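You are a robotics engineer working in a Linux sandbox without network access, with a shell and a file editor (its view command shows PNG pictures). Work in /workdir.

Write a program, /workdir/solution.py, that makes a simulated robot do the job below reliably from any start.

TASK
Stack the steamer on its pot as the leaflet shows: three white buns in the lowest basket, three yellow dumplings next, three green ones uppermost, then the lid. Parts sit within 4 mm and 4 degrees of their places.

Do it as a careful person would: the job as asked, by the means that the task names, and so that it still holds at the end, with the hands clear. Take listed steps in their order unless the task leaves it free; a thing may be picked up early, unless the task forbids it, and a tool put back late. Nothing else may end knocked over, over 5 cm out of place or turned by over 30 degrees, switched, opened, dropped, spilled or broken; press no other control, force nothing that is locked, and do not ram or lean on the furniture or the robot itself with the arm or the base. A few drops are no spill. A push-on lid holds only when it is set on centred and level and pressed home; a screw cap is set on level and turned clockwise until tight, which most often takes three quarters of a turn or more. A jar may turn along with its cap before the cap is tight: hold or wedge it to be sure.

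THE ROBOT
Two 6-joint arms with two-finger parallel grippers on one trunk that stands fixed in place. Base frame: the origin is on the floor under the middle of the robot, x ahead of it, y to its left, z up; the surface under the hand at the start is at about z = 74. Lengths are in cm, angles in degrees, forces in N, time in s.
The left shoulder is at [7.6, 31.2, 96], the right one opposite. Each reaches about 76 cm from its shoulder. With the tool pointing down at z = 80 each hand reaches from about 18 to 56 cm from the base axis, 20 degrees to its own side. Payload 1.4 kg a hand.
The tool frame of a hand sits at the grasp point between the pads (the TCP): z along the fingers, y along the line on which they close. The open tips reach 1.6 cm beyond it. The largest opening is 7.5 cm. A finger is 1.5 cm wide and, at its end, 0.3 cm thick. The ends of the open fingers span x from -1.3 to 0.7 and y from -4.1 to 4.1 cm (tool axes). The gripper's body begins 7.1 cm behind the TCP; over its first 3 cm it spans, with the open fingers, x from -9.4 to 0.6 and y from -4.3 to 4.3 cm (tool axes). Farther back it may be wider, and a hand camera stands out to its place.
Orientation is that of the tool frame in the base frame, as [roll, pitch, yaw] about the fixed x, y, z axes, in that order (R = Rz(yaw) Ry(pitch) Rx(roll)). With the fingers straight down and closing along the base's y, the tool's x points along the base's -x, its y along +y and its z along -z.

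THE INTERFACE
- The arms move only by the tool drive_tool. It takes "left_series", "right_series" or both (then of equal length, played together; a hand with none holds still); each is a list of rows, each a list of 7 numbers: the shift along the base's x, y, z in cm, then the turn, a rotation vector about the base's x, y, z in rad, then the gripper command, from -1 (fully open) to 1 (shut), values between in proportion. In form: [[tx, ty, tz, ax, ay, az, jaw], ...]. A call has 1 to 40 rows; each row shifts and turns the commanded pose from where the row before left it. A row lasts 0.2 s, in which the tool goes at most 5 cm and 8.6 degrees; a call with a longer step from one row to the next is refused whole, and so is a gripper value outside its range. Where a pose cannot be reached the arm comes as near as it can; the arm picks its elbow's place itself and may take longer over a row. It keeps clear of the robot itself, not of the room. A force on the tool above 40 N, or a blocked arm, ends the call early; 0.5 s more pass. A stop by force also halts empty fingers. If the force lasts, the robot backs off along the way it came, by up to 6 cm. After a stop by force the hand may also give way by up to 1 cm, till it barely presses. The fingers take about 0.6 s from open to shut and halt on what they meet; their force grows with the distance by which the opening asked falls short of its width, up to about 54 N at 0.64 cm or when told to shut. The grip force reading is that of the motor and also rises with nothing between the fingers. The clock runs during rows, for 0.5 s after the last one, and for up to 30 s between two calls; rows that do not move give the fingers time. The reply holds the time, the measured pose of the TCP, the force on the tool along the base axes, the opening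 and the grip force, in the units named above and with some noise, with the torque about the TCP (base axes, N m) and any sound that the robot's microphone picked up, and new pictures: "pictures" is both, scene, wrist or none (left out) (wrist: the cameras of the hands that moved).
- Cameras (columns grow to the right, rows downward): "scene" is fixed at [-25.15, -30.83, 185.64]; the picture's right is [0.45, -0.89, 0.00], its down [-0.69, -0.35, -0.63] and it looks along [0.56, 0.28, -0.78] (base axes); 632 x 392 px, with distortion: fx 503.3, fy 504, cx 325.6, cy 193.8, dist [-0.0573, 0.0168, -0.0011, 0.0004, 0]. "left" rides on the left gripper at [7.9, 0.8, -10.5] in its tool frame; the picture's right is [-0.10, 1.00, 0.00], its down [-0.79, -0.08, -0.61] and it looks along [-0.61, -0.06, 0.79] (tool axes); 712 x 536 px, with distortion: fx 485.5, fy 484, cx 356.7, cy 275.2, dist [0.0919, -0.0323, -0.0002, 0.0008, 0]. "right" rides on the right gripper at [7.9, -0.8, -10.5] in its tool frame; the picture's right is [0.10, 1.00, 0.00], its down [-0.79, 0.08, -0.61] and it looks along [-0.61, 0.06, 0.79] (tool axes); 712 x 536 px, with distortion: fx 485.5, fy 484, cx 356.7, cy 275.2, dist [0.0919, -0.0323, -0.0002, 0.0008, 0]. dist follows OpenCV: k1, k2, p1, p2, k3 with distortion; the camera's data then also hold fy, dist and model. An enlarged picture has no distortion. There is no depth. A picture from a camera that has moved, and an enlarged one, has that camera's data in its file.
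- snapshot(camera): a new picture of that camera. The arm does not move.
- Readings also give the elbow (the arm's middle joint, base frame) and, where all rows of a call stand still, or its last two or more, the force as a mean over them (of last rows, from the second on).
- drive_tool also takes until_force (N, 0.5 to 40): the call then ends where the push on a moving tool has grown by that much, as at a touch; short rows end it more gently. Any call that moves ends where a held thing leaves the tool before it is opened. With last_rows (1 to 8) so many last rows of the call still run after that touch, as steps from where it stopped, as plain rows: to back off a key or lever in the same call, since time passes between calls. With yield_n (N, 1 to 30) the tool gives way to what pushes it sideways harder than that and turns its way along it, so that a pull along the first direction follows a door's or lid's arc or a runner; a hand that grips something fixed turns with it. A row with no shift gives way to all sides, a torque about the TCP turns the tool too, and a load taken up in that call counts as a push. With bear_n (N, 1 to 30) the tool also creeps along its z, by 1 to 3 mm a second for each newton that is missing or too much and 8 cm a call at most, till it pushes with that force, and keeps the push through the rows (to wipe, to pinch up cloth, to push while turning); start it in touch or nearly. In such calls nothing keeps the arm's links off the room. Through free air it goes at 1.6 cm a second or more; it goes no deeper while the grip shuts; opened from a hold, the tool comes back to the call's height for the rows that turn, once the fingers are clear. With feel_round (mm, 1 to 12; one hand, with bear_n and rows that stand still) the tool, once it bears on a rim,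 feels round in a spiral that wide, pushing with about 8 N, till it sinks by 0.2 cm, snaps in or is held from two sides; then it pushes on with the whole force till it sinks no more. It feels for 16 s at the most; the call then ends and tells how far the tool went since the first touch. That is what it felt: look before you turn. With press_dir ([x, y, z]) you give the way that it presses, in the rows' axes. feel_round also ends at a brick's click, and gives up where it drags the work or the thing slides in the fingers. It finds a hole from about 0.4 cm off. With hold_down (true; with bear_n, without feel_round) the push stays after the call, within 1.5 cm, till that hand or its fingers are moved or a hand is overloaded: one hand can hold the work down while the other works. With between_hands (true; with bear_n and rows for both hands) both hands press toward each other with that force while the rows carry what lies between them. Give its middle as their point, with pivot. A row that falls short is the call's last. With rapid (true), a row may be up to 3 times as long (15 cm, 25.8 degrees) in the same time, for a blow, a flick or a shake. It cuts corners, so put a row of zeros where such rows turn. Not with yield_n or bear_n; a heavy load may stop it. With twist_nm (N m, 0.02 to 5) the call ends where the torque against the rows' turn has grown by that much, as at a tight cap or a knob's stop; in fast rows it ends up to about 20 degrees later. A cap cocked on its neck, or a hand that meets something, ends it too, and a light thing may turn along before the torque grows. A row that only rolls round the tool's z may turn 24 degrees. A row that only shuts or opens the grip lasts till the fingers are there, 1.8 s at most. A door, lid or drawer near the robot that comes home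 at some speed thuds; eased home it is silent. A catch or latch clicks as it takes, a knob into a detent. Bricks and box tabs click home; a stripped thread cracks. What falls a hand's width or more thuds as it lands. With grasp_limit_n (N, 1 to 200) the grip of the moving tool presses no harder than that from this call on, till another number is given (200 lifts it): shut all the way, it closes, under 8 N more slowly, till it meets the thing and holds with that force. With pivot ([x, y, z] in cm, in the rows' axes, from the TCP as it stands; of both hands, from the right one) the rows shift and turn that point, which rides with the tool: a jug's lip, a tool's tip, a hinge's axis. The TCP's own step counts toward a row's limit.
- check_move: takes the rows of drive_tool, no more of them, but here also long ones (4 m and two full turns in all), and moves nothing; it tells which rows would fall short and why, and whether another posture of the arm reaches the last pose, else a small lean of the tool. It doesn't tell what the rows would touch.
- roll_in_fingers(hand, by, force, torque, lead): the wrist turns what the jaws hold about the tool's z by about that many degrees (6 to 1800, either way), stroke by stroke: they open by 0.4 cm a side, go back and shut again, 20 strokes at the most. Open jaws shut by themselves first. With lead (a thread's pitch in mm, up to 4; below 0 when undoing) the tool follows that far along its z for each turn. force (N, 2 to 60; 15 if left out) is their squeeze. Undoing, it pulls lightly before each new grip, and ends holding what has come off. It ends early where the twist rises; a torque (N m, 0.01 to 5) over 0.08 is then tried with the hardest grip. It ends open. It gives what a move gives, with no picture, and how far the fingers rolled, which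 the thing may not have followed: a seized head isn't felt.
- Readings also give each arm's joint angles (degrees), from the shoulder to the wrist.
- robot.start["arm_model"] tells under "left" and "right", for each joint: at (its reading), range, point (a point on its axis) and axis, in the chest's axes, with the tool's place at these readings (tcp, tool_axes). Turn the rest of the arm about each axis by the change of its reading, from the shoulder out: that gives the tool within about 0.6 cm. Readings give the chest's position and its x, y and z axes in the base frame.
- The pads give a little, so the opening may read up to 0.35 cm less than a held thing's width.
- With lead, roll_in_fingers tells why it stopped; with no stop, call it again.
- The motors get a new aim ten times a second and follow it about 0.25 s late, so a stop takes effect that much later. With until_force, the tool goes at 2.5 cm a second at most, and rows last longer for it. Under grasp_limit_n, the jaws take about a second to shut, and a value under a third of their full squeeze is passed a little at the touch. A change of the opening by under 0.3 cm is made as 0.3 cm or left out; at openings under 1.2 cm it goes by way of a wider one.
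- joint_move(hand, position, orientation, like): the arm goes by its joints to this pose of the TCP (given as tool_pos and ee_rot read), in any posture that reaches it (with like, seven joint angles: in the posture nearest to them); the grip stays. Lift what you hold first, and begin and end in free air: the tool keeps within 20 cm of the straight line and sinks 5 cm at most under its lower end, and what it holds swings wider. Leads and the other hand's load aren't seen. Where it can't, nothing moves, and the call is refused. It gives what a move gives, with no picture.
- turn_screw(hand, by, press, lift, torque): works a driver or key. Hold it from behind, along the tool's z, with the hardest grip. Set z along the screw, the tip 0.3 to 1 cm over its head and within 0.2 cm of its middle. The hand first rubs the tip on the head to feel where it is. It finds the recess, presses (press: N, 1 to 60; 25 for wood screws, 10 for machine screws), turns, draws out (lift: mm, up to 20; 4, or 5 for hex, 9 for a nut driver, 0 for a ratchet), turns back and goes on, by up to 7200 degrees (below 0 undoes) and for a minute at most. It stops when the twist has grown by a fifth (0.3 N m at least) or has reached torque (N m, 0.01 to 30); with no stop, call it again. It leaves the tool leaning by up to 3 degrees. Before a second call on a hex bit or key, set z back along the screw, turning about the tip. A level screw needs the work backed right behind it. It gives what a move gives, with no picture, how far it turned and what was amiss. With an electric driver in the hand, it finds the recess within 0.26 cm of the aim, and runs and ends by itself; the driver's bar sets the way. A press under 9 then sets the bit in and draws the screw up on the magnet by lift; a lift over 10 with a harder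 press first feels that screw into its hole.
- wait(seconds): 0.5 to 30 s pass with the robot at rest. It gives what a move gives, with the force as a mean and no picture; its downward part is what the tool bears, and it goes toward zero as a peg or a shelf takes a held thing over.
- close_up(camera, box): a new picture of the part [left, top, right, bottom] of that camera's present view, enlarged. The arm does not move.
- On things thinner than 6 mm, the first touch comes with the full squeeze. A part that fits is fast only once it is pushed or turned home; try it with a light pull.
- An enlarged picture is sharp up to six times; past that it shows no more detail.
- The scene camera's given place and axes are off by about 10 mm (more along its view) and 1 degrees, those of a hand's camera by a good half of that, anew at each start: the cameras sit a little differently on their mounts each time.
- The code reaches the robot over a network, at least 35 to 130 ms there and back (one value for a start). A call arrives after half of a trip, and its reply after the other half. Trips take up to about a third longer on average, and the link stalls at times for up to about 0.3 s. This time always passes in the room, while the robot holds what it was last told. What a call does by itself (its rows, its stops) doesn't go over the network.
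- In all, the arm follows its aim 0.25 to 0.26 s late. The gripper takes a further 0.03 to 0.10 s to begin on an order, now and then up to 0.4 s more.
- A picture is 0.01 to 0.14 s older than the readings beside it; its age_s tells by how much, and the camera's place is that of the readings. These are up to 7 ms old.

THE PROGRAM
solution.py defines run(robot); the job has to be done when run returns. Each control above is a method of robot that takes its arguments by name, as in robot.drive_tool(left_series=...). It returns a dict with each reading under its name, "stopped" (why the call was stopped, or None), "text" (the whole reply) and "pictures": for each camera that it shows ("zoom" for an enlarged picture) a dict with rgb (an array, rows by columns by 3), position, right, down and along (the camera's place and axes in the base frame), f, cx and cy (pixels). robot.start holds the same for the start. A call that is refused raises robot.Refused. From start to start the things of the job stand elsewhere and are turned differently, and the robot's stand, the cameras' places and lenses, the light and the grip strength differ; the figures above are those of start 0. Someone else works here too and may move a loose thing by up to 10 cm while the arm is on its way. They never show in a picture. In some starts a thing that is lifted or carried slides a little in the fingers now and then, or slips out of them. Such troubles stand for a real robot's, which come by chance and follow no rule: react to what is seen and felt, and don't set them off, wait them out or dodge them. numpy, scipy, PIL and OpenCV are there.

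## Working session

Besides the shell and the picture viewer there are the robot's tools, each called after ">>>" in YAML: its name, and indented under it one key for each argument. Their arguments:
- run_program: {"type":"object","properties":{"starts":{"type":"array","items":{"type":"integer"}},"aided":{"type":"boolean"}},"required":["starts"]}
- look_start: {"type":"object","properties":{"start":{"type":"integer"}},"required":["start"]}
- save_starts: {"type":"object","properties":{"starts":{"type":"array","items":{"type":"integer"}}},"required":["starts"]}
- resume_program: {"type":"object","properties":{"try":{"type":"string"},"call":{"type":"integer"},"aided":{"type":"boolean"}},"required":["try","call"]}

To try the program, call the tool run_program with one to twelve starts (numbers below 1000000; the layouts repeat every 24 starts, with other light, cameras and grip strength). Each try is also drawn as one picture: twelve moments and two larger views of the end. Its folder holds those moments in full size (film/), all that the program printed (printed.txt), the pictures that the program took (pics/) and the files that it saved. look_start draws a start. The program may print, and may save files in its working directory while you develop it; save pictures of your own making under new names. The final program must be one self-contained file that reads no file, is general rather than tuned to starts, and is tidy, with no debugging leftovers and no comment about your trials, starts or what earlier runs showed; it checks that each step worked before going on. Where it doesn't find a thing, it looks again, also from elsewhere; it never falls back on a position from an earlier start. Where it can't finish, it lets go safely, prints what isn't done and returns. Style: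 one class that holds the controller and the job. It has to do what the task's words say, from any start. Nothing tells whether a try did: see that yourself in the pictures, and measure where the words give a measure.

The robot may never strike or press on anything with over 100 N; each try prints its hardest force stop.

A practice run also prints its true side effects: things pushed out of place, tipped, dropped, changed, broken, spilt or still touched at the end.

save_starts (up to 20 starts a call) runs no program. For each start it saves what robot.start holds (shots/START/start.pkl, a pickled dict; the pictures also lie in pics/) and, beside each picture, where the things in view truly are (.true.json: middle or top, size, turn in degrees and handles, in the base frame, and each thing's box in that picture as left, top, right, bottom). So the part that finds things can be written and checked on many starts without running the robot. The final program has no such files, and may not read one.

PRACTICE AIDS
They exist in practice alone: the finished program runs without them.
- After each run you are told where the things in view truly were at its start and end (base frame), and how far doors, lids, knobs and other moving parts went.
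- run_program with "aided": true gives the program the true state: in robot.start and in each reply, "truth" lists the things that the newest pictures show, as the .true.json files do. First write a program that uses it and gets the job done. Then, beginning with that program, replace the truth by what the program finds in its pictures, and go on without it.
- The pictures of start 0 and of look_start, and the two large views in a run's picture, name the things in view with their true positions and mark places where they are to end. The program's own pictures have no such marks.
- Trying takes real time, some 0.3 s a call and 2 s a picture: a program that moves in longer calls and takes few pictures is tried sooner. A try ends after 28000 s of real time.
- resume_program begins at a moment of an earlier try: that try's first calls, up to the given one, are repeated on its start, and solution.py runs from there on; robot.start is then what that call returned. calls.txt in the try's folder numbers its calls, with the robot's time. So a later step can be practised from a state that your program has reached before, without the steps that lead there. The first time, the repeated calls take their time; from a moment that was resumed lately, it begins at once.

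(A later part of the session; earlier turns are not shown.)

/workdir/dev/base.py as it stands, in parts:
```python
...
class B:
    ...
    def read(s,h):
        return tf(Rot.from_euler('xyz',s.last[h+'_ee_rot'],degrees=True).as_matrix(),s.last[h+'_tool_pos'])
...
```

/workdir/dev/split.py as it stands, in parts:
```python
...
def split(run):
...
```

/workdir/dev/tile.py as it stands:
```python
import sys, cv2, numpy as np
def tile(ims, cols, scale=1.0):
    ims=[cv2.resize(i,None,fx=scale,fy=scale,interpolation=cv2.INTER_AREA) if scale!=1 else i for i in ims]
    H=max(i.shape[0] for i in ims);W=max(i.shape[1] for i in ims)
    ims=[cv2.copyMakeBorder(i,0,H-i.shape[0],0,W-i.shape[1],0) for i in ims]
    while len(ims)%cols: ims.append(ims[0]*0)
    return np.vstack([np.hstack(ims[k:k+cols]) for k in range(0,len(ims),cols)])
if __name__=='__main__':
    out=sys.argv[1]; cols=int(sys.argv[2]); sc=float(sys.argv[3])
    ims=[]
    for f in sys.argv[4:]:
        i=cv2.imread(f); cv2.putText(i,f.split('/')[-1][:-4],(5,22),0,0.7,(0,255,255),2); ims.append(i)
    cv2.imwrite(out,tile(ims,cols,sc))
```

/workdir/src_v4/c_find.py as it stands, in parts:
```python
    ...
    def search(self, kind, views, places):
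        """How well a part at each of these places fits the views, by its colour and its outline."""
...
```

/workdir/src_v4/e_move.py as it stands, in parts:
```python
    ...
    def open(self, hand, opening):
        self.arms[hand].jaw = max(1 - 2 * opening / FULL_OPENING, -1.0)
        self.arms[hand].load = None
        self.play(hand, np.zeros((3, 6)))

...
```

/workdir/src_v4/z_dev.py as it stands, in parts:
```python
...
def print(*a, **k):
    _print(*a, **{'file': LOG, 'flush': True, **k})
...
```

```bash
cd /workdir; cat src/c_find.py src/d_plan.py
```

```text
    # ------------------------------------------------------------ finding things
    def find_board(self):
        """The dumplings stand in two rows along the middle of their board."""
        places = np.array([self.place(thing)[:2] for thing in self.things if thing.kind in LAYERS], np.float32)
        centre, (first, second), angle = cv2.minAreaRect(places)
        self.board = frame((*centre, BOARD_TOP), (angle + 90 * (first < second)) * UP)

    def beyond_board(self, points):
        return (abs(apply(inv(self.board), points)[..., :2]) - BOARD_SIZE / 2).max(-1)

    def free_places(self, kind, centre=None, reach=np.inf):
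        """Places where a part could stand: on the table, the board or the slats of an open basket."""
        x, y = grid(*(np.arange(*span, 0.35) for span in WORK_AREA))
        places = np.c_[x, y, np.full(len(x), TABLE)]
        if centre is not None:
            places = places[norm(places[:, :2] - centre[:2], axis=1) < reach]
        if kind in LAYERS:
            places[:, 2] = BOARD_TOP if self.board is None else np.where(self.beyond_board(places) < 0, BOARD_TOP, TABLE)
        radius = SHAPES[kind].radius
        free = np.ones(len(places), bool)
        for thing in sorted(self.things, key=lambda t: self.place(t)[2]):
            apart = norm(places[:, :2] - self.place(thing)[:2], axis=1)
            free &= apart > 0.85 * (radius + SHAPES[thing.kind].radius)
            if kind in LAYERS and thing.kind == "basket":
                within = apart < WALL - 0.85 * radius
                places[within, 2] = self.place(thing)[2] + FLOOR
                free |= within
        return places[free]

    def search(self, kind, views, places):
        """How well a part at each of these places fits the views, by its colour and its outline."""
        shape = SHAPES[kind]
        spots = np.vstack([radius * level(np.arange(0, 360, 60.0)) + height * UP for radius, height in shape.spots])
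        tinted, tint_count, edges, edge_count = np.zeros((4, len(places)))
        in_range = []
        for view in views:
            points = apply(inv(view.pose), places[:, None] + spots)
            pixels = project(view, points)
            clear = (lookup(view.clear, pixels) > 0) & (points[..., 2] > 8) & (points[..., 2] < 55)
            tinted += (clear & lookup(view.tints[shape.tint], pixels)).sum(1)
            tint_count += clear.sum(1)
            in_range.append(clear.sum(1) >= 3)
        colour = tinted / np.maximum(tint_count, 6)
        cells = np.round(places / (6, 6, 0.5)) @ (1e6, 1e3, 1)
        for cell in np.unique(cells[colour > 0.4]):
            members = np.flatnonzero((cells == cell) & (colour > 0.4))
            for view, near in zip(views, in_range):
                some = members[near[members]]
                if len(some):
                    poses = inv(view.pose) @ frame(places[some])
                    points, tangents = self.visible(view, kind, inv(view.pose) @ frame(places[some].mean(0)))
                    every = 1 if kind in LAYERS else 3
                    total, shown = edge_score(view, view.coarse, poses, points[::every], tangents[::every])
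                    edges[some] += total
                    edge_count[some] += shown
        return edges / (edge_count + 8) * np.minimum(0.4 + 0.8 * colour, 1)

    def discover(self, kind, views, count, centre=None, reach=np.inf):
        """Add up to count parts of a kind that the views show, and return them."""
        places = self.free_places(kind, centre, reach)
        scores = self.search(kind, views, places)
        found = []
        for _ in range(count + 3):
            if len(found) == count or scores.max(initial=0) < 0.5:
                break
            place = places[scores.argmax()]
            before = self.state.copy(), self.covariance.copy()
            thing = self.add(kind, place)
            votes = []
            for view in views:
                self.enter(view)
                votes.append(self.match(view, thing))
            print("discover", kind, place, round(scores.max(), 2), votes.count(True), votes.count(False))  # DEV
            good = votes.count(True) > votes.count(False)
            if good:
                found.append(thing)
            else:
                self.things.remove(thing)
                self.state, self.covariance = before
            scores[norm(places - place, axis=1) < (1.7 * SHAPES[kind].radius if good else 1.2)] = 0
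        return found

    def read_slats(self, view, basket):
        """Learn the way in which a basket's slats run: along it, the shade of its floor changes least."""
        x, y = np.meshgrid(*[np.arange(-6.2, 6.21, 0.1)] * 2)
        pose = inv(self.camera(view.hand)) @ self.pose(basket)
        points = np.c_[x.ravel(), y.ravel(), np.full(x.size, FLOOR)]
        pixels = project(view, apply(pose, points))
        shown = self.unhidden(view, apply(self.pose(basket), points)) & (lookup(view.clear, pixels) > 0)
        shown = cv2.erode((shown.reshape(x.shape) & (np.hypot(x, y) < 6.2)).astype(np.float32), np.ones((7, 7)))
        if shown.sum() < 1200:
            return
        floor = cv2.remap(view.soft.mean(2), pixels.reshape(*x.shape, 2).astype(np.float32), None, cv2.INTER_LINEAR)
        usual = cv2.GaussianBlur(floor * shown, (0, 0), 5) / (cv2.GaussianBlur(shown, (0, 0), 5) + 1e-6)
        shade, points = (floor - usual)[shown > 0], points[shown.ravel() > 0]

        def explained(angle):
            strips = (points @ level(angle + 90) * 10 + 70).astype(int)
            return (np.bincount(strips, shade) ** 2 / (np.bincount(strips) + 3)).sum() / (shade @ shade + 1e-9)

        angles = max(np.arange(0, 180, 2.0), key=explained) + np.arange(-3, 3.1, 0.5)
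        shares = np.array([explained(angle) for angle in angles])
        weights = np.maximum(shares - 0.9 * shares.max(), 0) + 1e-9
        doubt = 0.5 + 1000 / shown.sum()
        view.slats = getattr(view, "slats", []) + [(basket, weights @ angles / weights.sum(), shares.max(), shown.sum())]  # DEV
        if shares.max() > 0.45:
            surprise = wrap(weights @ angles / weights.sum() - basket.slats, 180)
            gain = 1 / (1 + doubt / max(basket.slats_doubt, (surprise / 3) ** 2))
            basket.slats, basket.slats_doubt = basket.slats + gain * surprise, gain * doubt

    def slat_bearing(self, basket):
        return bearing(self.pose(basket)[:3, :3] @ level(basket.slats))

    def read_handles(self, views, pot):
        """The bearing of the pot's handles, taken so that the pot's back is away from the robot."""
        shares = np.linspace(0.1, 0.9, 4)[:, None, None]
        wire = (HANDLE[:-1] + shares * np.diff(HANDLE, axis=0)).reshape(-1, 2)
        wire = np.c_[np.vstack([wire, -wire]), np.full(2 * len(wire), HANDLE_HEIGHT)]
        tangents = np.tile(unit(np.pad(np.diff(HANDLE, axis=0), ((0, 0), (0, 1)))), (8, 1))
        angles = bearing(self.place(pot)) + np.arange(0, 180, 1.0)
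        scores = np.zeros(len(angles))
        for view in views:
            self.enter(view)
            if self.match(view, pot):
                for i, angle in enumerate(angles):
                    pose = inv(self.camera(view.hand)) @ frame(self.place(pot), angle * UP)
                    eye = inv(pose)[:3, 3]
                    keep = ~blocks("pot", wire, eye)
                    for side in (-1, 1):
                        edge = wire + side * HANDLE_WIRE * unit(np.cross(tangents, eye - wire))
                        scores[i] += edge_score(view, view.fine, pose[None], edge[keep], tangents[keep])[0][0]
        near = (scores.argmax() + np.arange(-3, 4)) % len(angles)
        weights = scores[near] - scores[near].min() + 1e-9
        return angles[scores.argmax()] + weights @ np.arange(-3, 4) / weights.sum()

    # ------------------------------------------------------------ planning
    def solve(self, hand, poses):
        """The joint readings at which the tool truly has these poses, and the room to the limits."""
        aim = poses
        for _ in range(4):
            joints, room = inverse(hand, aim)
            aim = poses @ inv(self.tool(hand, joints=joints)) @ forward(hand, joints)
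        return joints, room

    def reach(self, hand, pose):
        joints, room = self.solve(hand, pose)
        if room < -0.25:
            raise Setback(f"the {hand} hand does not reach {pose[:3, 3].round(1)}")
        return joints

    def over(self, hand, pose, height):
        """Tool poses a height above others, tipped up as far as the arm's stretch needs."""
        lacking = 0.8 - self.solve(hand, above(hand, pose, height))[1] if height else 0
        return above(hand, pose, height, np.clip(5 * lacking, 0, 3 * height))

    def arm_balls(self, hand, joints):
        """Balls that cover an arm with its fingers and its load."""
        centres, radii = self.bulk(hand, joints)
        points = [(x, y, z) for x, z in ((0, 0), (-1, -3), (-1, -6), (-4, -5)) for y in (-3, 0, 3)]
        load = self.arms[hand].load
        if load:
            points = np.vstack([points, apply(self.own_pose(load), surface(load.kind)[::2])])
        return np.vstack([centres, apply(self.tool(hand, joints=joints), points)]), np.r_[radii, [1.8] * len(points)]

    def clearance(self, hand, joints, opening, skip=None, load=None, other=()):
        """For each row of joints, the least gap between the arm and the room.

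        skip is a thing to leave out, load one that rides in the hand, other rows of the other arm's joints.
        """
        points = np.vstack([finger(side, opening) for side in (-1, 1)])
        if load:
            points = np.vstack([points, apply(self.own_pose(load), surface(load.kind))])
        centres, radii = self.bulk(hand, joints)
        radii = np.r_[np.zeros(len(points)), radii + 0.2]
        points = np.concatenate([apply(self.tool(hand, joints=joints), points), centres], 1)
        height = points[..., 2]
        gaps = np.minimum(height - TABLE, np.maximum(points[..., 0] - TRUNK_FRONT, height - TRUNK_TOP))
        if self.board is not None:
            gaps = np.minimum(gaps, np.maximum(self.beyond_board(points), height - BOARD_TOP))
        if self.leaflet is not None:
            local = apply(inv(self.leaflet), points)
            before = local[..., 1] + LEAFLET_LEAN * local[..., 2]
            gaps = np.minimum(gaps, np.max([before, height - LEAFLET_TOP, abs(local[..., 0]) - 32], 0))
        for thing in self.things:
            if thing is not skip and not thing.hand:
                near = abs(points - self.place(thing)).max(-1) < SHAPES[thing.kind].radius + 9
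                gaps[near] = np.minimum(gaps[near], distance(thing.kind, apply(inv(self.pose(thing)), points[near])))
        balls = [(centres, sizes + ARM_MARGIN) for centres, sizes in (self.arm_balls(OTHER[hand], j) for j in other)]
        if self.base.thing:
            wire = np.c_[np.vstack([HANDLE, -HANDLE]), np.full(2 * len(HANDLE), HANDLE_HEIGHT)]
            balls.append((apply(frame(self.place(self.base.thing), self.handles * UP), wire), np.full(len(wire), 0.8)))
        for centres, sizes in balls:
            near = np.all((points > centres.min(0) - 12) & (points < centres.max(0) + 12), -1)
            gaps[near] = np.minimum(gaps[near], (cdist(points[near], centres) - sizes).min(1))
        return (gaps - radii).min(1)

    def rate(self, hand, poses, opening, lift, skip=None):
        """How good tool poses are to come down to from lift above: by their gaps and by the arm's room."""
        gap, room = np.full((2, len(poses)), np.inf)
        some = np.flatnonzero(inverse(hand, poses)[1] > -4)
        for share in (0, 0.3, 1):
            for rows in np.array_split(some, len(some) // 400 + 1) if len(some) else ():
                joints, spare = self.solve(hand, self.over(hand, poses[rows], share * lift))
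                room[rows] = np.minimum(room[rows], spare)
                if (spare > 0).any():
                    rows, joints = rows[spare > 0], joints[spare > 0]
                    gap[rows] = np.minimum(gap[rows], self.clearance(hand, joints, opening, skip))
            some = some[(room[some] > 0) & (gap[some] > -0.1)]
        merit = np.full(len(poses), -np.inf)
        merit[some] = np.interp(gap[some], (-0.1, 0.5, 2), (-0.6, 0.7, 1.4)) + 0.25 * np.minimum(room[some], 1.2)
        return merit

    def rate_slot(self, hand, slot, poses, skip=None):
        """Rate tool poses at a slot, each at its best height for letting go: (merits, heights)."""
        drops = np.array(DROPS if slot.kind in LAYERS else [0])
        opening = HOLDS[slot.kind].loose
        merits = np.array([self.rate(hand, frame(drop * UP) @ poses, opening, slot.lift, skip) - 0.9 * drop
                           for drop in drops])
        return merits.max(0), drops[merits.argmax(0)]

    def plan_round(self, hand, thing, slot):
        """The best hold of a dumpling or the lid. It keeps its tilt and roll, but may be turned on the way.

        A roll lifts one finger over the rim of the basket.
        """
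        headings, loose = np.arange(0, 360, 6.0), HOLDS[thing.kind].loose
        tilt, roll = grid(np.arange(18, 62, 3.0), np.arange(-24, 25, 8.0) if thing.kind in LAYERS else [0])
        grips = body_grip(thing.kind, headings, tilt[:, None], roll[:, None])
        put = self.rate_slot(hand, slot, (self.slot_pose(slot) @ grips).reshape(-1, 4, 4), thing)[0]
        put = put.reshape(len(tilt), -1) - (0.03 if thing.kind == "shumai" else 0.008) * abs(roll[:, None])
        some = np.argsort(-put.max(1))[:30]
        grips, put, tilt = grips[some], put[some], tilt[some]
        plans = []
        for opening, bonus in ((loose + 1.8, 0.1), (loose + 0.9, 0), (loose + 0.2, -0.3)):
            pick = self.rate(hand, (self.pose(thing) @ grips).reshape(-1, 4, 4), opening, self.lift_for(thing), thing)
            pick = pick.reshape(put.shape) + bonus
            merit = np.minimum(pick.max(1), put.max(1)) + 0.3 * (pick.max(1) + put.max(1)) - 0.004 * tilt
            i = merit.argmax()
            plans.append(Record(hand=hand, merit=merit[i], opening=opening, grip=grips[i, pick[i].argmax()],
                                tipping=np.eye(4), end=self.slot_pose(slot) @ grips[i, put[i].argmax()]))
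        return max(plans, key=lambda plan: plan.merit)

    def plan_basket(self, hand, thing, slot):
        """The best hold of a basket's wall, from which its slats can be turned along the pot's handles.

        A far basket is pinched with the hand leaning toward the robot, which tips it up into the hold.
        """
        heading, tilt, side = grid(np.arange(0, 360, 6.0), np.arange(12, 62, 4.0), (-1, 1))
        grips = wall_grip(heading, tilt, side)
        slats = self.handles + wrap(self.slat_bearing(thing) - self.handles, 180) - bearing(self.pose(thing)[:3, 0])
        ends = self.slot_pose(slot) @ spin(2, -slats) @ grips
        fits = self.rate_slot(hand, slot, ends, thing)[0].reshape(60, -1)
        rows = np.arange(60)
        choices = np.array([fits[(rows + k) % 60] - 0.1 * abs(wrap(k, 30)) - (k % 30 > 0) - (k > 0) for k in rows])
        put, turns = choices.max(0).ravel(), 6.0 * choices.argmax(0).ravel()
        plans = []
        for lean in (0, 8, 16, 24, 32, 40):
            pivot = frame(grips[:, :3, 3])
            tipping = pivot @ frame(turn=-lean * side[:, None] * level(heading)) @ inv(pivot)
            pick = np.full(len(put), -np.inf)
            some = np.isfinite(put)
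            pick[some] = self.rate(hand, self.pose(thing) @ (tipping @ grips)[some], 4.0, self.lift_for(thing))
            merit = np.minimum(pick, put) + 0.3 * (pick + put) - 0.03 * lean - 0.006 * tilt
            i = merit.argmax()
            plans.append(Record(hand=hand, merit=merit[i], opening=4.0, grip=tipping[i] @ grips[i], tipping=tipping[i],
                                end=self.slot_pose(slot) @ spin(2, turns[i] - slats) @ grips[i]))
            if merit[i] > 1.8:
                break
        return max(plans, key=lambda plan: plan.merit)

    def plan(self, thing, slot):
        """The best plan of both hands; the nearer one is preferred."""
        planner = self.plan_basket if thing.kind == "basket" else self.plan_round
        plans = [planner(hand, thing, slot) for hand in HANDS]
        return max(plans, key=lambda plan: plan.merit - 0.02 * norm(self.place(thing) - shoulder(plan.hand)))

    def plan_setting(self, thing, slot):
        """The best pose, relative to its slot, in which to let go of a held thing. A dumpling may be tipped."""
        turns = np.arange(0, 360, 3.0)
        cost = 0.002 * abs(wrap(self.handles + turns - bearing(self.pose(thing)[:3, 0])))
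        if thing.kind == "basket":
            cost = 0.03 * abs(wrap(turns, 180)) + 2 * (abs(wrap(turns, 180)) > 1)
            turns = turns - thing.slats
        tips = [np.eye(4), *frame(0.15 * UP, 6 * level(np.arange(0, 360, 60)))] if thing.kind in LAYERS else [np.eye(4)]
        best = (-np.inf, None)
        for i, tip in enumerate(tips):
            settings = spin(2, turns) @ tip
            poses = self.slot_pose(slot) @ settings @ inv(self.own_pose(thing))
            merits, drops = self.rate_slot(thing.hand, slot, poses)
            merits -= cost + 0.4 * (i > 0)
            k = merits.argmax()
            best = max(best, (merits[k], frame(drops[k] * UP) @ settings[k]), key=lambda choice: choice[0])
            if best[0] > 0.6:
                break
        print("   setting merit %.2f" % best[0], best[1] is not None and step(np.eye(4), best[1]).round(2), "held", step(np.eye(4), self.own_pose(thing)).round(2))  # DEV
        if best[1] is None:
            raise Setback(f"the {thing.kind} cannot be set down as it is held")
        return best[1]

    def route(self, hand, goal):
        """Joint waypoints to a goal: straight if that is clear, else over the lowest clear arc."""
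        start = self.posture[hand].joints

        def gaps(rows):
            return self.clearance(hand, rows, self.posture[hand].opening, load=self.arms[hand].load,
                                  other=[self.posture[OTHER[hand]].joints])

        def raised(joints, height, back):
            pose = forward(hand, joints)
            place = pose[:3, 3] - back * level(joints[0]) + max(height - pose[2, 3], 0) * UP
            poses = frame(place, -np.outer(np.arange(0, 42, 3), level(joints[0] + 90))) @ frame(-pose[:3, 3]) @ pose
            options, room = inverse(hand, poses)
            return options[np.argmax(room > 0.2)] if (room > 0.2).any() else joints

        ends, at_ends = forward(hand, np.array([start, goal]))[:, :3, 3], gaps(np.array([start, goal]))
        if at_ends[1] < 0:
            raise Setback(f"no room for the {hand} hand at {ends[1].round(1)}")
        arcs = sorted(((rise, *backs) for rise in (-9, 0, 2, 4, 7, 11, 16, 22) for backs in
                       ((0, 0), (0, 7), (7, 0), (7, 7), (14, 14))), key=lambda arc: arc[0] + 0.4 * sum(arc[1:]))
        fair, lead_in = [], LEAD_IN if start[0] > goal[0] else -LEAD_IN
        for rise, first, last in arcs:
            height = ends[:, 2].max() + rise if rise >= 0 else 0
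            path = np.array([start, raised(start, height, first), raised(goal, height, last) + lead_in, goal])
            rows = np.vstack([np.linspace(a, b, int(abs(b - a).max() / 1.2) + 2) for a, b in zip(path, path[1:])])
            away = norm(forward(hand, rows)[:, None, :3, 3] - ends, axis=2)
            wanted, found = np.minimum((at_ends - 0.25 + 0.2 * away).min(1), 2.2), gaps(rows)
            spare = (found - wanted).min()
            if spare >= 0 and self.is_allowed(hand, rows):
                print("   route", hand[0], rise, first, last, "ends", at_ends.round(1), "least %.1f" % found.min())  # DEV
                return path[1:]
            if spare < 0 and (found > np.minimum(wanted, 1.2) - 0.2).all():
                fair.append((spare, path, rows))
        for _, path, rows in sorted(fair, key=lambda choice: -choice[0])[:3]:
            if self.is_allowed(hand, rows):
                print("   route fair", hand[0], round(_, 2), "ends", at_ends.round(1), "least %.1f" % gaps(rows).min())  # DEV
                return path[1:]
        raise Setback(f"no clear way for the {hand} hand")

    def is_allowed(self, hand, joints):
        """Whether the robot itself would let the tool follow these rows of joints."""
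        joints = joints[np.linspace(0, len(joints) - 1, 30).astype(int)]
        poses = forward(hand, np.vstack([self.arms[hand].aim, joints[1:]]))
        text = self.robot.check_move(**self.series(hand, step(poses[:-1], poses[1:])))["text"]
        if "short by" in text: print("CHECK", text[:300])  # DEV
        return "short by" not in text

    def viewpoint(self, hand, target, steepness, busy=(), unlike=()):
        """Joints from which a hand's camera has a good view of a place, clear of the other arm's poses."""
        heading, slant, span, roll = grid(bearing(target - shoulder(hand)) + np.arange(-72, 73, 12.0),
                                          steepness + np.arange(-35, 15, 7.0), (25, 29, 33, 38, 44),
                                          np.arange(-120, 121, 30.0))
        sights = tool_pose(target, heading, 90 - slant) @ frame(-np.outer(span, UP), np.outer(roll, UP))
        lens, poses = sights[:, :3, 3], sights @ spin(1, VIEW_LEAD) @ frame(-self.mount(hand)[:3, 3])
        joints, room = self.solve(hand, poses)
        merit = (-abs(slant - steepness) / 8 - abs(span - 28) / 8 - abs(joints[:, 4:]).sum(1) / 200
                 - abs(joints - self.posture[hand].joints).max(1) / 200)
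        for used in unlike:
            merit -= 3 * (norm(lens - used, axis=1) < 12)
        some = np.flatnonzero((room > 0.8) & (poses[:, 2, 3] > TABLE + 12) & (slant > 10))
        some = some[np.argsort(-merit[some])[:600]]
        if len(some):
            other = [self.posture[OTHER[hand]].joints, *busy]
            merit = merit[some] + 3 * np.minimum(self.clearance(hand, joints[some], FULL_OPENING, other=other) - 3, 0)
            for row in busy or other:
                centres, radii = self.arm_balls(OTHER[hand], row)
                for spot in target + 6 * level(np.arange(0, 360, 45.0)):
                    along = np.maximum(unit(lens[some] - spot) @ (centres - spot).T, 0)
                    hit = (norm(centres - spot, axis=1) ** 2 - along ** 2 < radii ** 2).any(1)
                    merit -= 0.4 * hit / max(len(busy), 1)
            k = some[merit.argmax()]; print("   viewpoint", hand[0], "merit %.1f" % merit.max(), "heading %.0f" % heading[k], "slant", slant[k], "span", span[k], "roll", roll[k])  # DEV
            if merit.max() > -7:
                return joints[some[merit.argmax()]]
        raise Setback(f"the {hand} camera has no view of {target.round(1)}")
```

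```bash
cd /workdir; cat src/z_dev.py; ls runs | tail -30; ls runs/029_start5 | head -100 | tr '\n' ' '
```

```text
# ======================================================================== DEV
import pickle, time, traceback
np.set_printoptions(precision=2, suppress=True, linewidth=190)
KIND = {'steamer pot': 'pot', 'steamer basket': 'basket', 'steamer lid': 'lid', 'pork bun': 'bun', 'shumai dumpling': 'shumai', 'cabbage dumpling': 'green'}
LOG = open('dev.log', 'w')
def log(*a):
    print(*a, file=LOG, flush=True)
_print = print
def print(*a, **k):
    _print(*a, **{'file': LOG, 'flush': True, **k})
def overlay(v):
    im = v.rgb[..., ::-1].copy()
    cs, _ = cv2.findContours(v.clear, cv2.RETR_LIST, cv2.CHAIN_APPROX_SIMPLE); cv2.drawContours(im, cs, -1, (255, 128, 0), 1)
    for th, sup, odd, n, px, f in getattr(v, 'log', []):
        for u, k in zip(px, f): cv2.circle(im, tuple((u * 16).astype(int).tolist()), 14, (0, 0, 255) if k else (255, 0, 255), -1, cv2.LINE_AA, 4)
        cv2.putText(im, '%s %.2f %.0f' % (th.kind[:2], sup, odd), tuple((px.mean(0) - (35, 0)).astype(int).tolist()), 0, .5, (255, 0, 0) if sup > .55 and odd < 40 else (0, 255, 255), 2)
    return im
EV = []
def pack(S, x):
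    if isinstance(x, list): return [pack(S, y) for y in x]
    if isinstance(x, dict): return {k: pack(S, y) for k, y in x.items()}
    if isinstance(x, Record):
        if hasattr(x, 'soft'): return ('view', x.n)
        if hasattr(x, 'part'): return ('thing', x.id)
        if hasattr(x, 'below'): return ('slot', [i for i, o in enumerate(S.slots) if o is x][0])
        return ('record', dict(x.__dict__))
    return x
def op(name):
    def method(self, *a):
        self.depth += 1; packed = [pack(self, x) for x in a] if self.depth == 1 else None
        try: return getattr(Show, name)(self, *a)
        finally:
            self.depth -= 1
            if not self.depth: EV.append(('op', self.robot.n, name, packed, None if name == 'assume' else {t.id: (t.kind, self.place(t), t.hand) for t in self.things}))
    return method
class Spy:
    def __init__(s, robot):
        s.r = robot; s.start = robot.start; s.Refused = robot.Refused; s.n = 0; s.truth = None; s.clock = 0; s.last = robot.start
    def __getattr__(s, name):
        def call(**k):
            r = getattr(s.r, name)(**k); s.n += 1
            if name == 'snapshot': s.truth = r.get('truth')
            if r.get('truth'): EV.append(('truth', s.n, name, [(KIND.get(t['name'], t['name']), *t['centre'], t.get('yaw', 0), t.get('tilt', 0)) for t in r['truth']]))
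            if 'left_grip_force' in r: EV.append(('feel', s.n, r['clock'], {h: (r[h + '_gripper_width'], r[h + '_grip_force'], *r[h + '_wrist_force']) for h in HANDS}))
            if r.get('stopped') or 'heard' in r.get('text', '').lower() or 'sound' in r.get('text', '').lower(): print('EVENT', s.n, r.get('stopped'), [l for l in r['text'].split('\n') if 'sound' in l.lower() or 'heard' in l.lower()])
            if 'clock' in r: s.clock = r['clock']; s.last = r
            return r
        return call
class Show(Steamer):
    shots = 0; moves = []; depth = 0; ids = 0
    def add(self, *a):
        t = super().add(*a); self.ids += 1; t.id = self.ids; return t
    pot = property(lambda self: self.base.thing)
    def develop(self, hand, picture):
        v = super().develop(hand, picture); v.rgb = np.asarray(picture['rgb']); v.truth = self.robot.truth; v.n = self.robot.n
        EV.append(('view', v.n, hand, {k: x for k, x in picture.items() if k != 'rgb'})); return v
    def true_of(self, v, th):
        c = [t for t in v.truth or [] if KIND.get(t['name']) == th.kind]
        mid = apply(self.pose(th), [(0, 0, SHAPES[th.kind].height / 2)])[0]
        if not c: return None, mid
        t = min(c, key=lambda t: norm(np.array(t['centre']) - mid - getattr(self, 'gauge', 0)))
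        return (t if norm(np.array(t['centre']) - mid) < 6 else None), mid
    def study(self, v):
        v.log = []
        super().study(v)
        if self.pot is not None:
            im = overlay(v); cv2.imwrite('v%03d.jpg' % v.n, im, [cv2.IMWRITE_JPEG_QUALITY, 85])
            s = []
            t, mid = self.true_of(v, self.pot)
            if t: self.gauge = np.array(t['centre']) - mid
            for th, sup, odd, n, px, f in v.log:
                x = '%s%s %.2f/%.0f' % (th.kind[:2], '*' if th.hand else '', sup, odd) + ('' if any(th is o for o in v.seen) else ' MISS')
                t, mid = self.true_of(v, th)
                if t and (th.hand or norm(mid[:2] - self.place(self.pot)[:2]) < 8 or norm(mid - self.tool(v.hand)[:3, 3]) < 10):
                    x += ' e%s tl%.0f/%s' % ((mid + getattr(self, 'gauge', 0) - t['centre']).round(2), np.degrees(np.arccos(min(1, self.pose(th)[2, 2]))), t['tilt'])
                    s.append(x)
                elif 'MISS' in x or not v.truth and th.hand: s.append(x)
            for b, ang, share, cnt in getattr(v, 'slats', []):
                t, mid = self.true_of(v, b)
                rd = bearing(self.pose(b)[:3, :3] @ level(ang))
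                s.append('sl%s %.1f sh%.2f n%d est %.1f' % ('*' if b.hand else '', wrap(rd - (t['yaw'] if t else self.handles), 180), share, cnt, wrap(self.slat_bearing(b) - (t['yaw'] if t else self.handles), 180)))
            v.slats = []
            print('   look', v.n, v.hand[0], 't%.0f' % self.robot.clock, len(v.seen), '|', ' | '.join(s))
        return v
    def drive(self, hand, path, pace):
        q0 = self.posture[hand].joints; a0 = self.arms[hand].aim
        super().drive(hand, path, pace)
        self.moves.append(dict(hand=hand, q0=q0, a0=a0, path=np.array(path), q=self.posture[hand].joints, aim=self.arms[hand].aim, n=self.robot.n, load=self.arms[hand].load and self.arms[hand].load.kind, held=self.arms[hand].load and self.own_pose(self.arms[hand].load)))
    def settle(self, hand, goal, tolerance, point=(0, 0, 0), **k):
        def err(): return step(self.tool(hand, joints=self.sunk(hand, goal, point) if k.get('hovering') else None) @ frame(point), goal @ frame(point))
        n = self.robot.n; e0 = err()
        ok = super().settle(hand, goal, tolerance, point, **k)
        print('   settle' + 'H' * k.get('hovering', 0), self.robot.n, ok, self.robot.n - n, e0, '->', err())
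        return ok
    def take_pot(self, views):
        super().take_pot(views); print('handles %.1f' % self.handles)
class Dev(Show):
    def is_right(self, slot):
        return super().is_right(slot) or NO_MENDING
NO_MENDING = False
for name in ('assume', 'study', 'take_stock', 'take_pot', 'find_board', 'discover', 'take_up', 'hand_over', 'loosen', 'lose', 'seat'): setattr(Dev, name, op(name))
def run(robot):
    S = Dev(Spy(robot)); t0 = time.process_time()
    try:
        EXPERIMENT(S) if 'EXPERIMENT' in globals() else S.run()
    except Exception:
        print(traceback.format_exc()); _print(traceback.format_exc()[-600:])
    pickle.dump(S.moves, open('moves.pkl', 'wb'))
    start = {k: x for k, x in robot.start.items() if k != 'pictures'}; start['pictures'] = {c: {k: x for k, x in p.items() if k != 'rgb'} for c, p in robot.start['pictures'].items()}
    pickle.dump((start, EV), open('events.pkl', 'wb'))
    print('END', S.robot.n, S.robot.clock)
    _print('calls', S.robot.n, 'clock', S.robot.clock, 'cpu %.0f' % (time.process_time() - t0))
026_start0
027_start0
028_start0
028_start1
028_start10
028_start15
028_start16
028_start19
028_start2
028_start3
028_start5
028_start6
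028_start7
028_start8
029_start1
029_start14
029_start2
029_start20
029_start21
029_start22
029_start23
029_start3
029_start4
029_start5
029_start7
029_start9
030_start0
030_start14
030_start2
030_start22
calls.txt dev.log events.pkl film film.png moves.pkl pics printed.txt solution.py v047.jpg v050.jpg v060.jpg v062.jpg v067.jpg v072.jpg v079.jpg v083.jpg v090.jpg v094.jpg v110.jpg v112.jpg v116.jpg v122.jpg v129.jpg v133.jpg v140.jpg v143.jpg v151.jpg v156.jpg v158.jpg v175.jpg v178.jpg v186.jpg v192.jpg v194.jpg v212.jpg v215.jpg v225.jpg v231.jpg v233.jpg v250.jpg v254.jpg v258.jpg v262.jpg v270.jpg v273.jpg v282.jpg v284.jpg v288.jpg v292.jpg v299.jpg v303.jpg v310.jpg v314.jpg v318.jpg v323.jpg v327.jpg v334.jpg v339.jpg v341.jpg v355.jpg v358.jpg v366.jpg v371.jpg v373.jpg v393.jpg v397.jpg v405.jpg v411.jpg v413.jpg v426.jpg v430.jpg v437.jpg v440.jpg v449.jpg v451.jpg v455.jpg v461.jpg v468.jpg v472.jpg v479.jpg v482.jpg v493.jpg v495.jpg v498.jpg v502.jpg v509.jpg v513.jpg v520.jpg v523.jpg v532.jpg v534.jpg v537.jpg v541.jpg v548.jpg v552.jpg v559.jpg v563.jpg v573.jpg v578.jpg 
```

```bash
cd /workdir/dev; python tile.py /tmp/t.jpg 2 1 ../runs/029_start5/v060.jpg ../runs/029_start5/v062.jpg ../runs/029_start5/v067.jpg ../runs/029_start5/v072.jpg; sed -n 1,75p ../runs/029_start5/dev.log | cut -c1-260
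```

```text
discover basket [81.1  20.15 74.  ] 0.85 7 0
discover basket [74.8 38.7 74. ] 0.82 4 0
discover basket [ 48.2 -13.1  74. ] 0.81 7 0
discover lid [26.85 -8.9  74.  ] 0.74 3 0
discover pot [63.6  4.4 74. ] 0.79 9 0
discover green [47.85 18.4  75.2 ] 0.79 7 0
discover green [53.45 24.35 75.2 ] 0.78 7 0
discover green [43.65  5.45 75.2 ] 0.77 5 0
discover shumai [49.25 11.4  75.2 ] 0.82 7 0
discover shumai [59.4  29.95 75.2 ] 0.81 5 0
discover shumai [36.3   6.85 75.2 ] 0.8 5 0
discover bun [55.2 17.  75.2] 0.84 7 0
discover bun [42.25 12.8  75.2 ] 0.83 6 0
discover bun [60.8  22.95 75.2 ] 0.82 6 1
handles 45.3
plan basket [74.7 38.7 74. ] left 1.93 4.0 tilt 52.0 incline 0.0 lean 0.0 heads -12.0 -11.0
   viewpoint r merit -6.0 heading 55 slant 43.0 span 44 roll 120.0
   route r -9 0 0 ends [10.8  4.1] least 4.1
   route l 0 0 0 ends [9.5 2. ] least 2.0
   look 47 l t98 2 | ba 0.85/16 e[-0.34  0.08 -0.01] tl0/0
   settle 47 True 0 [ 0.02 -0.24 -0.46 -0.37  1.19  0.  ] -> [ 0.02 -0.24 -0.46 -0.37  1.19  0.  ]
   look 50 l t102 2 | ba 0.91/2 e[-0.35  0.07 -0.01] tl0/0
   settleH 51 True 1 [ 0.17 -0.07 -0.   -0.09  0.24 -0.03] -> [ 0.05 -0.01 -0.   -0.14  0.4  -0.02]
   settle 53 True 2 [-0.2  -0.02 -0.99 -0.19  1.26 -0.02] -> [-0.1   0.09  0.16  0.36  0.95  0.52]
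closed basket 0.66 [0.1  0.03 0.32 0.77 0.44 0.78]
   setting merit 1.70 [  0.     0.     0.     0.     0.   -44.14] held [   3.78    7.6     2.68  -13.84 -126.84    7.75]
   route l 0 0 0 ends [3.1 2.9] least 2.9
   look 60 l t121 0 | 
   look 62 r t123 3 | po 0.89/1 e[0. 0. 0.] tl0/0 | ba* 0.96/0 e[ 0.07  0.08 -0.1 ] tl4/4 | sl 0.7 sh0.89 n6078 est 0.6
   setting merit 1.70 [  0.     0.     0.     0.     0.   -44.14] held [   3.61    7.51    3.06  -14.05 -127.15    7.37]
   settle 64 True 2 [-0.49 -0.11 -0.13  0.52  0.4   0.19] -> [ 0.06 -0.02  0.06 -0.43 -0.07  0.06]
   look 67 r t130 3 | po 0.83/2 e[0. 0. 0.] tl0/0 | ba* 0.92/0 e[-0.01  0.02 -0.02] tl0/1 | sl 0.7 sh0.89 n6079 est 0.6
   setting merit 1.70 [  0.     0.     0.     0.     0.   -44.14] held [   3.62    7.47    3.08  -14.01 -127.11    7.43]
   settleH 69 True 2 [ 0.67 -0.32  0.   -0.68 -0.58  0.01] -> [ 0.01 -0.03  0.    0.54  0.41  0.24]
   look 72 r t138 2 | ba* 0.95/1 e[-0.01  0.03 -0.04] tl1/1 | sl 0.7 sh0.89 n6067 est 0.6
seated? [  0.01  -0.01   0.06  -0.64  -0.78 -44.4 ] -0.3
   release 73 [2.75 2.73 2.73] 2.38
   viewpoint l merit -0.8 heading 0 slant 55.0 span 29 roll -60.0
   route l -9 0 0 ends [2.3 7.8] least 2.3
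   look 79 l t151 4 | ba 0.93/0 e[ 0.08  0.02 -0.01] tl0/0 | sl 0.6 sh0.92 n6725 est 0.4 | sl 0.8 sh0.90 n10232 est 0.9
   viewpoint r merit -1.0 heading 43 slant 55.0 span 29 roll 120.0
   route r -9 0 0 ends [4.1 4.9] least 3.5
   look 83 r t156 2 | ba 0.96/2 e[ 0.08  0.02 -0.  ] tl0/0 | sl 0.7 sh0.86 n10227 est 0.8 | sl 0.5 sh0.91 n6277 est 0.5
reviewed basket [0.08 0.   0.2  3.56] [2]
plan basket [63.6  4.6 79.2] left 2.12 4.0 tilt 36.0 incline 0.0 lean 0.0 heads 25.0 29.0
   viewpoint r merit -1.1 heading 43 slant 50.0 span 29 roll 120.0
   route r -9 0 0 ends [4.6 5.9] least 4.6
   route l 0 0 0 ends [6.2 1.7] least 1.7
   look 90 l t167 3 | ba 0.94/2 e[ 0.08  0.03 -0.02] tl0/0 | sl 0.3 sh0.88 n3767 est 0.7
   settle 91 True 1 [ 0.11 -0.3   0.36  0.72  0.16 -0.69] -> [ 0.2   0.04  0.34  0.39  0.42 -0.52]
   look 94 l t172 3 | ba 0.89/2 e[ 0.08  0.03 -0.03] tl0/0 | sl 0.3 sh0.79 n1813 est 0.6
   settleH 100 False 6 [ 0.16 -0.03 -0.   -0.48 -0.06 -0.27] -> [-0.01  0.11  0.    0.2   0.03 -0.11]
   settle 103 True 3 [-0.22  0.21 -1.13  0.66  1.09 -0.1 ] -> [-0.06  0.03 -0.07  0.17 -0.04 -0.21]
closed basket 0.56 [-0.18  0.11 -0.72  0.33  0.44  0.27]
   setting merit 1.70 [  0.     0.     0.     0.     0.   -40.66] held [   3.44   -7.51    4.3    29.83 -141.03   -9.11]
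   route l -9 0 0 ends [0.9 0.4] least 0.4
   look 110 l t195 3 | ba* 0.97/1 e[ 0.52 -0.06 -0.14] tl5/6
   look 112 r t196 2 | po 0.91/14 e[0. 0. 0.] tl0/0 | ba* 0.94/23 e[ 0.13  0.02 -0.06] tl5/6 | ba* 0.93/0 e[ 0.13  0.02 -0.06] tl5/6 | sl* 0.5 sh0.72 n8055 est 0.2
   setting merit 1.70 [  0.     0.     0.     0.     0.   -47.59] held [   2.85   -7.48    4.15   28.9  -141.17  -12.01]
   settle 113 True 1 [-0.15  0.06 -0.66  2.8   0.64 -5.82] -> [ 0.11 -0.1   0.15  0.2   0.07 -2.03]
   look 116 r t203 3 | po 0.75/3 e[0. 0. 0.] tl0/0 | ba* 0.94/1 e[ 0.02 -0.   -0.07] tl1/1 | sl 0.6 sh0.65 n3032 est 0.5 | sl* 0.8 sh0.86 n9400 est 0.6
   setting merit 1.70 [  0.     0.     0.     0.     0.   -47.83] held [   2.86   -7.5     4.12   28.9  -141.22  -12.05]
   settleH 119 True 3 [ 0.78 -0.06  0.   -0.52 -0.4  -0.23] -> [ 0.06 -0.01  0.    0.15  0.57  0.23]
   look 122 r t212 2 | ba* 0.96/0 e[ 0.05  0.03 -0.09] tl1/1 | sl 0.6 sh0.90 n4747 est 0.5 | sl* 0.4 sh0.88 n9474 est 0.2
seated? [ -0.02   0.02   0.01  -0.    -0.56 -48.06] -0.1
   release 123 [2.79 2.77 2.77] 2.34
   viewpoint l merit -0.7 heading 0 slant 55.0 span 29 roll -60.0
   route l -9 0 0 ends [3.1 6.5] least 3.1
   look 129 l t226 4 | ba 0.93/1 e[ 0.29  0.04 -0.13] tl0/0 | sl 0.6 sh0.92 n6827 est 0.5 | sl 0.4 sh0.90 n10169 est 0.4
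   viewpoint r merit -0.9 heading 43 slant 55.0 span 29 roll 120.0
   route r -9 0 0 ends [6.2 4.9] least 4.9
   look 133 r t230 2 | ba 0.92/3 e[ 0.23  0.02 -0.09] tl0/0 | sl 0.3 sh0.86 n10193 est 0.4 | sl 0.7 sh0.91 n6492 est 0.5
reviewed basket [0.12 0.09 0.24 0.02] [2]
plan bun [60.8 22.9 75.2] left 1.54 6.9 tilt 54.0 incline 0.0 lean 0.0 heads -48.0 -51.0
   viewpoint r merit -1.5 heading 31 slant 22.0 span 29 roll 30.0
```

View /tmp/t.jpg

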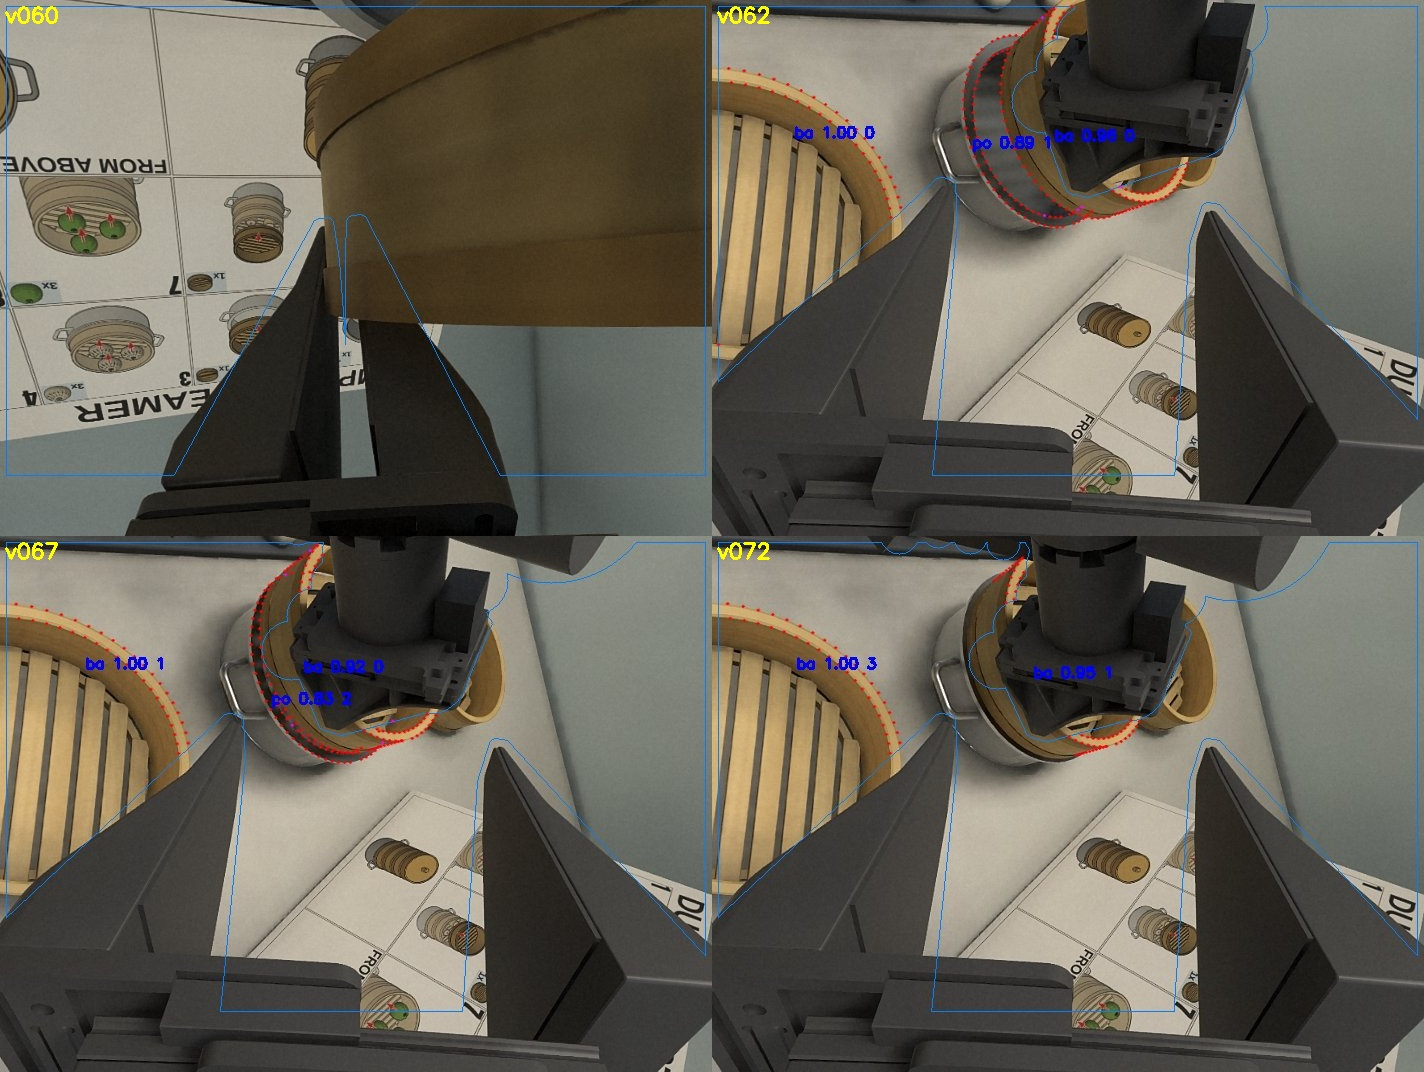

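```bash
cd /workdir/dev; cat g4.py; cat gr7.py; python gr7.py 2>&1 | tail -40
```

```text
def EXPERIMENT(S):
    R = S.robot; out = []
    group = int(R.start['left_tool_pos'][0] * 100 + R.start['right_tool_pos'][1] * 100) % 6
    S.lay_out(); S.survey()
    for i, thing in enumerate(sorted(S.of_kind('green'), key=lambda t: -S.place(t)[1])):
        best = None
        for hand in HANDS:
            grips = body_grip('green', np.arange(0, 360, 6.0), 45, 0)
            m = S.rate(hand, S.pose(thing) @ grips, 6.3, LIFT, thing)
            if best is None or m.max() > best[0]: best = m.max(), hand, grips[m.argmax()]
        _, hand, grip = best
        goal = lambda h: S.over(hand, S.pose(thing) @ grip, h)
        S.open(hand, 6.3); S.travel(hand, S.reach(hand, goal(LIFT))); S.look(hand); S.settle(hand, goal(LIFT), ROUGH, tries=3)
        S.slide(hand, goal(0.9)); S.look(hand); S.settle(hand, goal(0), GRASPING, hovering=True); S.settle(hand, goal(0), GRASPING)
        def go(w, n=1, **k):
            r = R.drive_tool(**{hand + '_series': [[0, 0, 0, 0, 0, 0, max(1 - 2 * w / 7.5, -1)]] * n}, **k)
            go.r = r
            return (r[hand + '_gripper_width'], r[hand + '_grip_force'], bool(r['stopped']), r['clock'])
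        for k in range(36):
            strategy = 'ABCD'[(k + i) % 4]
            start, limit, rows = dict(A=(4.5, 2, 14), B=(6.2, 2, 18), C=(6.2, 3, 18), D=(5.3, 1, 18))[strategy]
            c = [go(start + S.random.uniform(-.2, .2), 3)]
            c += [go(0, rows, grasp_limit_n=limit), go(0, 1)]
            out.append((strategy, c, i))
            if min(x[0] for x in c) < 2.7: break
        go(6.3, 3); S.take_in(go.r); S.realign(hand, go.r)
        S.arms[hand].jaw = 1 - 2 * 6.3 / 7.5
        S.arms[hand].retreat = LIFT; S.withdraw(hand)
        pickle.dump(out, open('grips.pkl', 'wb'))
import pickle,sys,glob,numpy as np
for S in 'ABCD':
  print(S)
  for d in sorted(glob.glob(f'/workdir/runs/{sys.argv[1]}_*')):
    out=pickle.load(open(d+'/grips.pkl','rb')); l=''
    for i in range(3):
        for s,c,j in out:
            if j==i:
                if s==S: l+=' %d>%d:%.1f%s'%(c[0][0]*100,c[1][0]*100,c[1][3]-c[0][3],'*'*(c[-1][0]<3.12))
                if c[-1][0]<3.12: break
    print(' ',l)
A
Traceback (most recent call last):
  File "/workdir/dev/gr7.py", line 4, in <module>
    for d in sorted(glob.glob(f'/workdir/runs/{sys.argv[1]}_*')):
                                               ~~~~~~~~^^^
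IndexError: list index out of range
```

```bash
cd /workdir/runs; python - <<'E'
import glob,re
for f in sorted(glob.glob('02[89]_*/dev.log')):
    L=open(f).read().split('\n')
    out=[]
    i=0
    while i<len(L):
        if L[i].startswith('closed basket'):
            j=i
            while j<len(L) and not L[j].startswith('   release'): j+=1
            seg='\n'.join(L[i:j])
            ns=[int(x) for x in re.findall(r'sl\* \S+ sh\S+ n(\d+)',seg)]
            first=re.findall(r'sl\* (\S+) sh',seg)
            plan=[l for l in L[:i] if l.startswith('plan basket')][-1]
            held=re.search(r'held \[(.*?)\]',seg)
            rv=[l for l in L[j:] if l.startswith('reviewed')]
            out.append('%s y%s n%s rv%s'%(re.search('left|right',plan).group(0)[0],held.group(1).split()[1][:2] if held else '?',ns[:3],rv[0].split(']')[0].split()[-1] if rv else ''))
        i+=1
    print(f.split('/')[0],' | '.join(out))
E
```

```text
028_start0 
028_start1 
028_start10 
028_start15 
028_start16 
028_start19 
028_start2 
028_start3 
028_start5 
028_start6 
028_start7 
028_start8 
029_start1 l y7. n[3139, 2248, 2285] rv0.55 | r y7. n[9643, 9767, 9712] rv0.63 | l y-7 n[7846, 8034, 8420] rv0.09
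029_start14 l y-7 n[8753, 9294, 9411] rv0.03 | l y-7 n[9508, 9407, 9664] rv0.26 | r y7. n[9394, 9501, 9615] rv0.38
029_start2 l y7. n[2451, 3306, 3474] rv0.24 | l y-7 n[9647, 9542, 9608] rv0.66 | r y7. n[9313, 9550, 9585] rv0.18
029_start20 l y7. n[] rv1.59 | r y-7 n[5439, 4829, 4510] rv0.05 | l y-7 n[9034, 9415, 9689] rv0.03
029_start21 l y-7 n[8711, 9377, 9629] rv0.02 | l y-7 n[7489, 7734, 7966] rv1.12 | r y-7 n[3995] rv0.42 | r y-7 n[7579] rv0.42 | r y-7 n[5597, 6035, 6274] rv0.42
029_start22 l y7. n[1441, 1812, 2007] rv0.04 | l y-7 n[6720, 8294, 8344] rv0.34 | r y-7 n[1280, 1274] rv1.56 | r y-7 n[1280, 1274] rv1.56
029_start23 l y-7 n[8370, 9250, 9177] rv0.17 | l y-7 n[8990, 9576, 9689] rv0.16 | r y-7 n[3361, 3172, 3184] rv0.02
029_start3 l y-7 n[6723, 7765, 8111] rv0.21 | l y7. n[7996, 8341, 8527] rv0.4 | r y7. n[9229, 9535, 9607] rv0.12
029_start4 l y7. n[3775, 3721, 3413] rv0.24 | l y-7 n[9367, 9520, 9670] rv0.05 | r y-7 n[6156, 5120, 4761] rv0.29
029_start5 l y7. n[] rv3.56 | l y-7 n[8055, 9400, 9474] rv0.02 | l y-7 n[9472, 9441, 9671] rv0.26 | r y7. n[9068, 9565, 9678] rv0.12 | l y7. n[] rv2.63 | l y7. n[3221, 2803, 2736] rv0.77
029_start7 l y7. n[] rv2.75 | l y7. n[2742, 4434, 4006] rv0.08 | l y-7 n[9473, 9674, 9625] rv0.46 | r y-7 n[3097, 3250, 3297] rv0.23
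029_start9 l y7. n[] rv0.04 | l y-7 n[7862, 9012, 9313] rv0.04 | l y-7 n[8951, 9411, 9627] rv0.34 | r y7. n[8911, 9471, 9639] rv0.01 | l y7. n[2204, 1941, 1857] rv1.48
```

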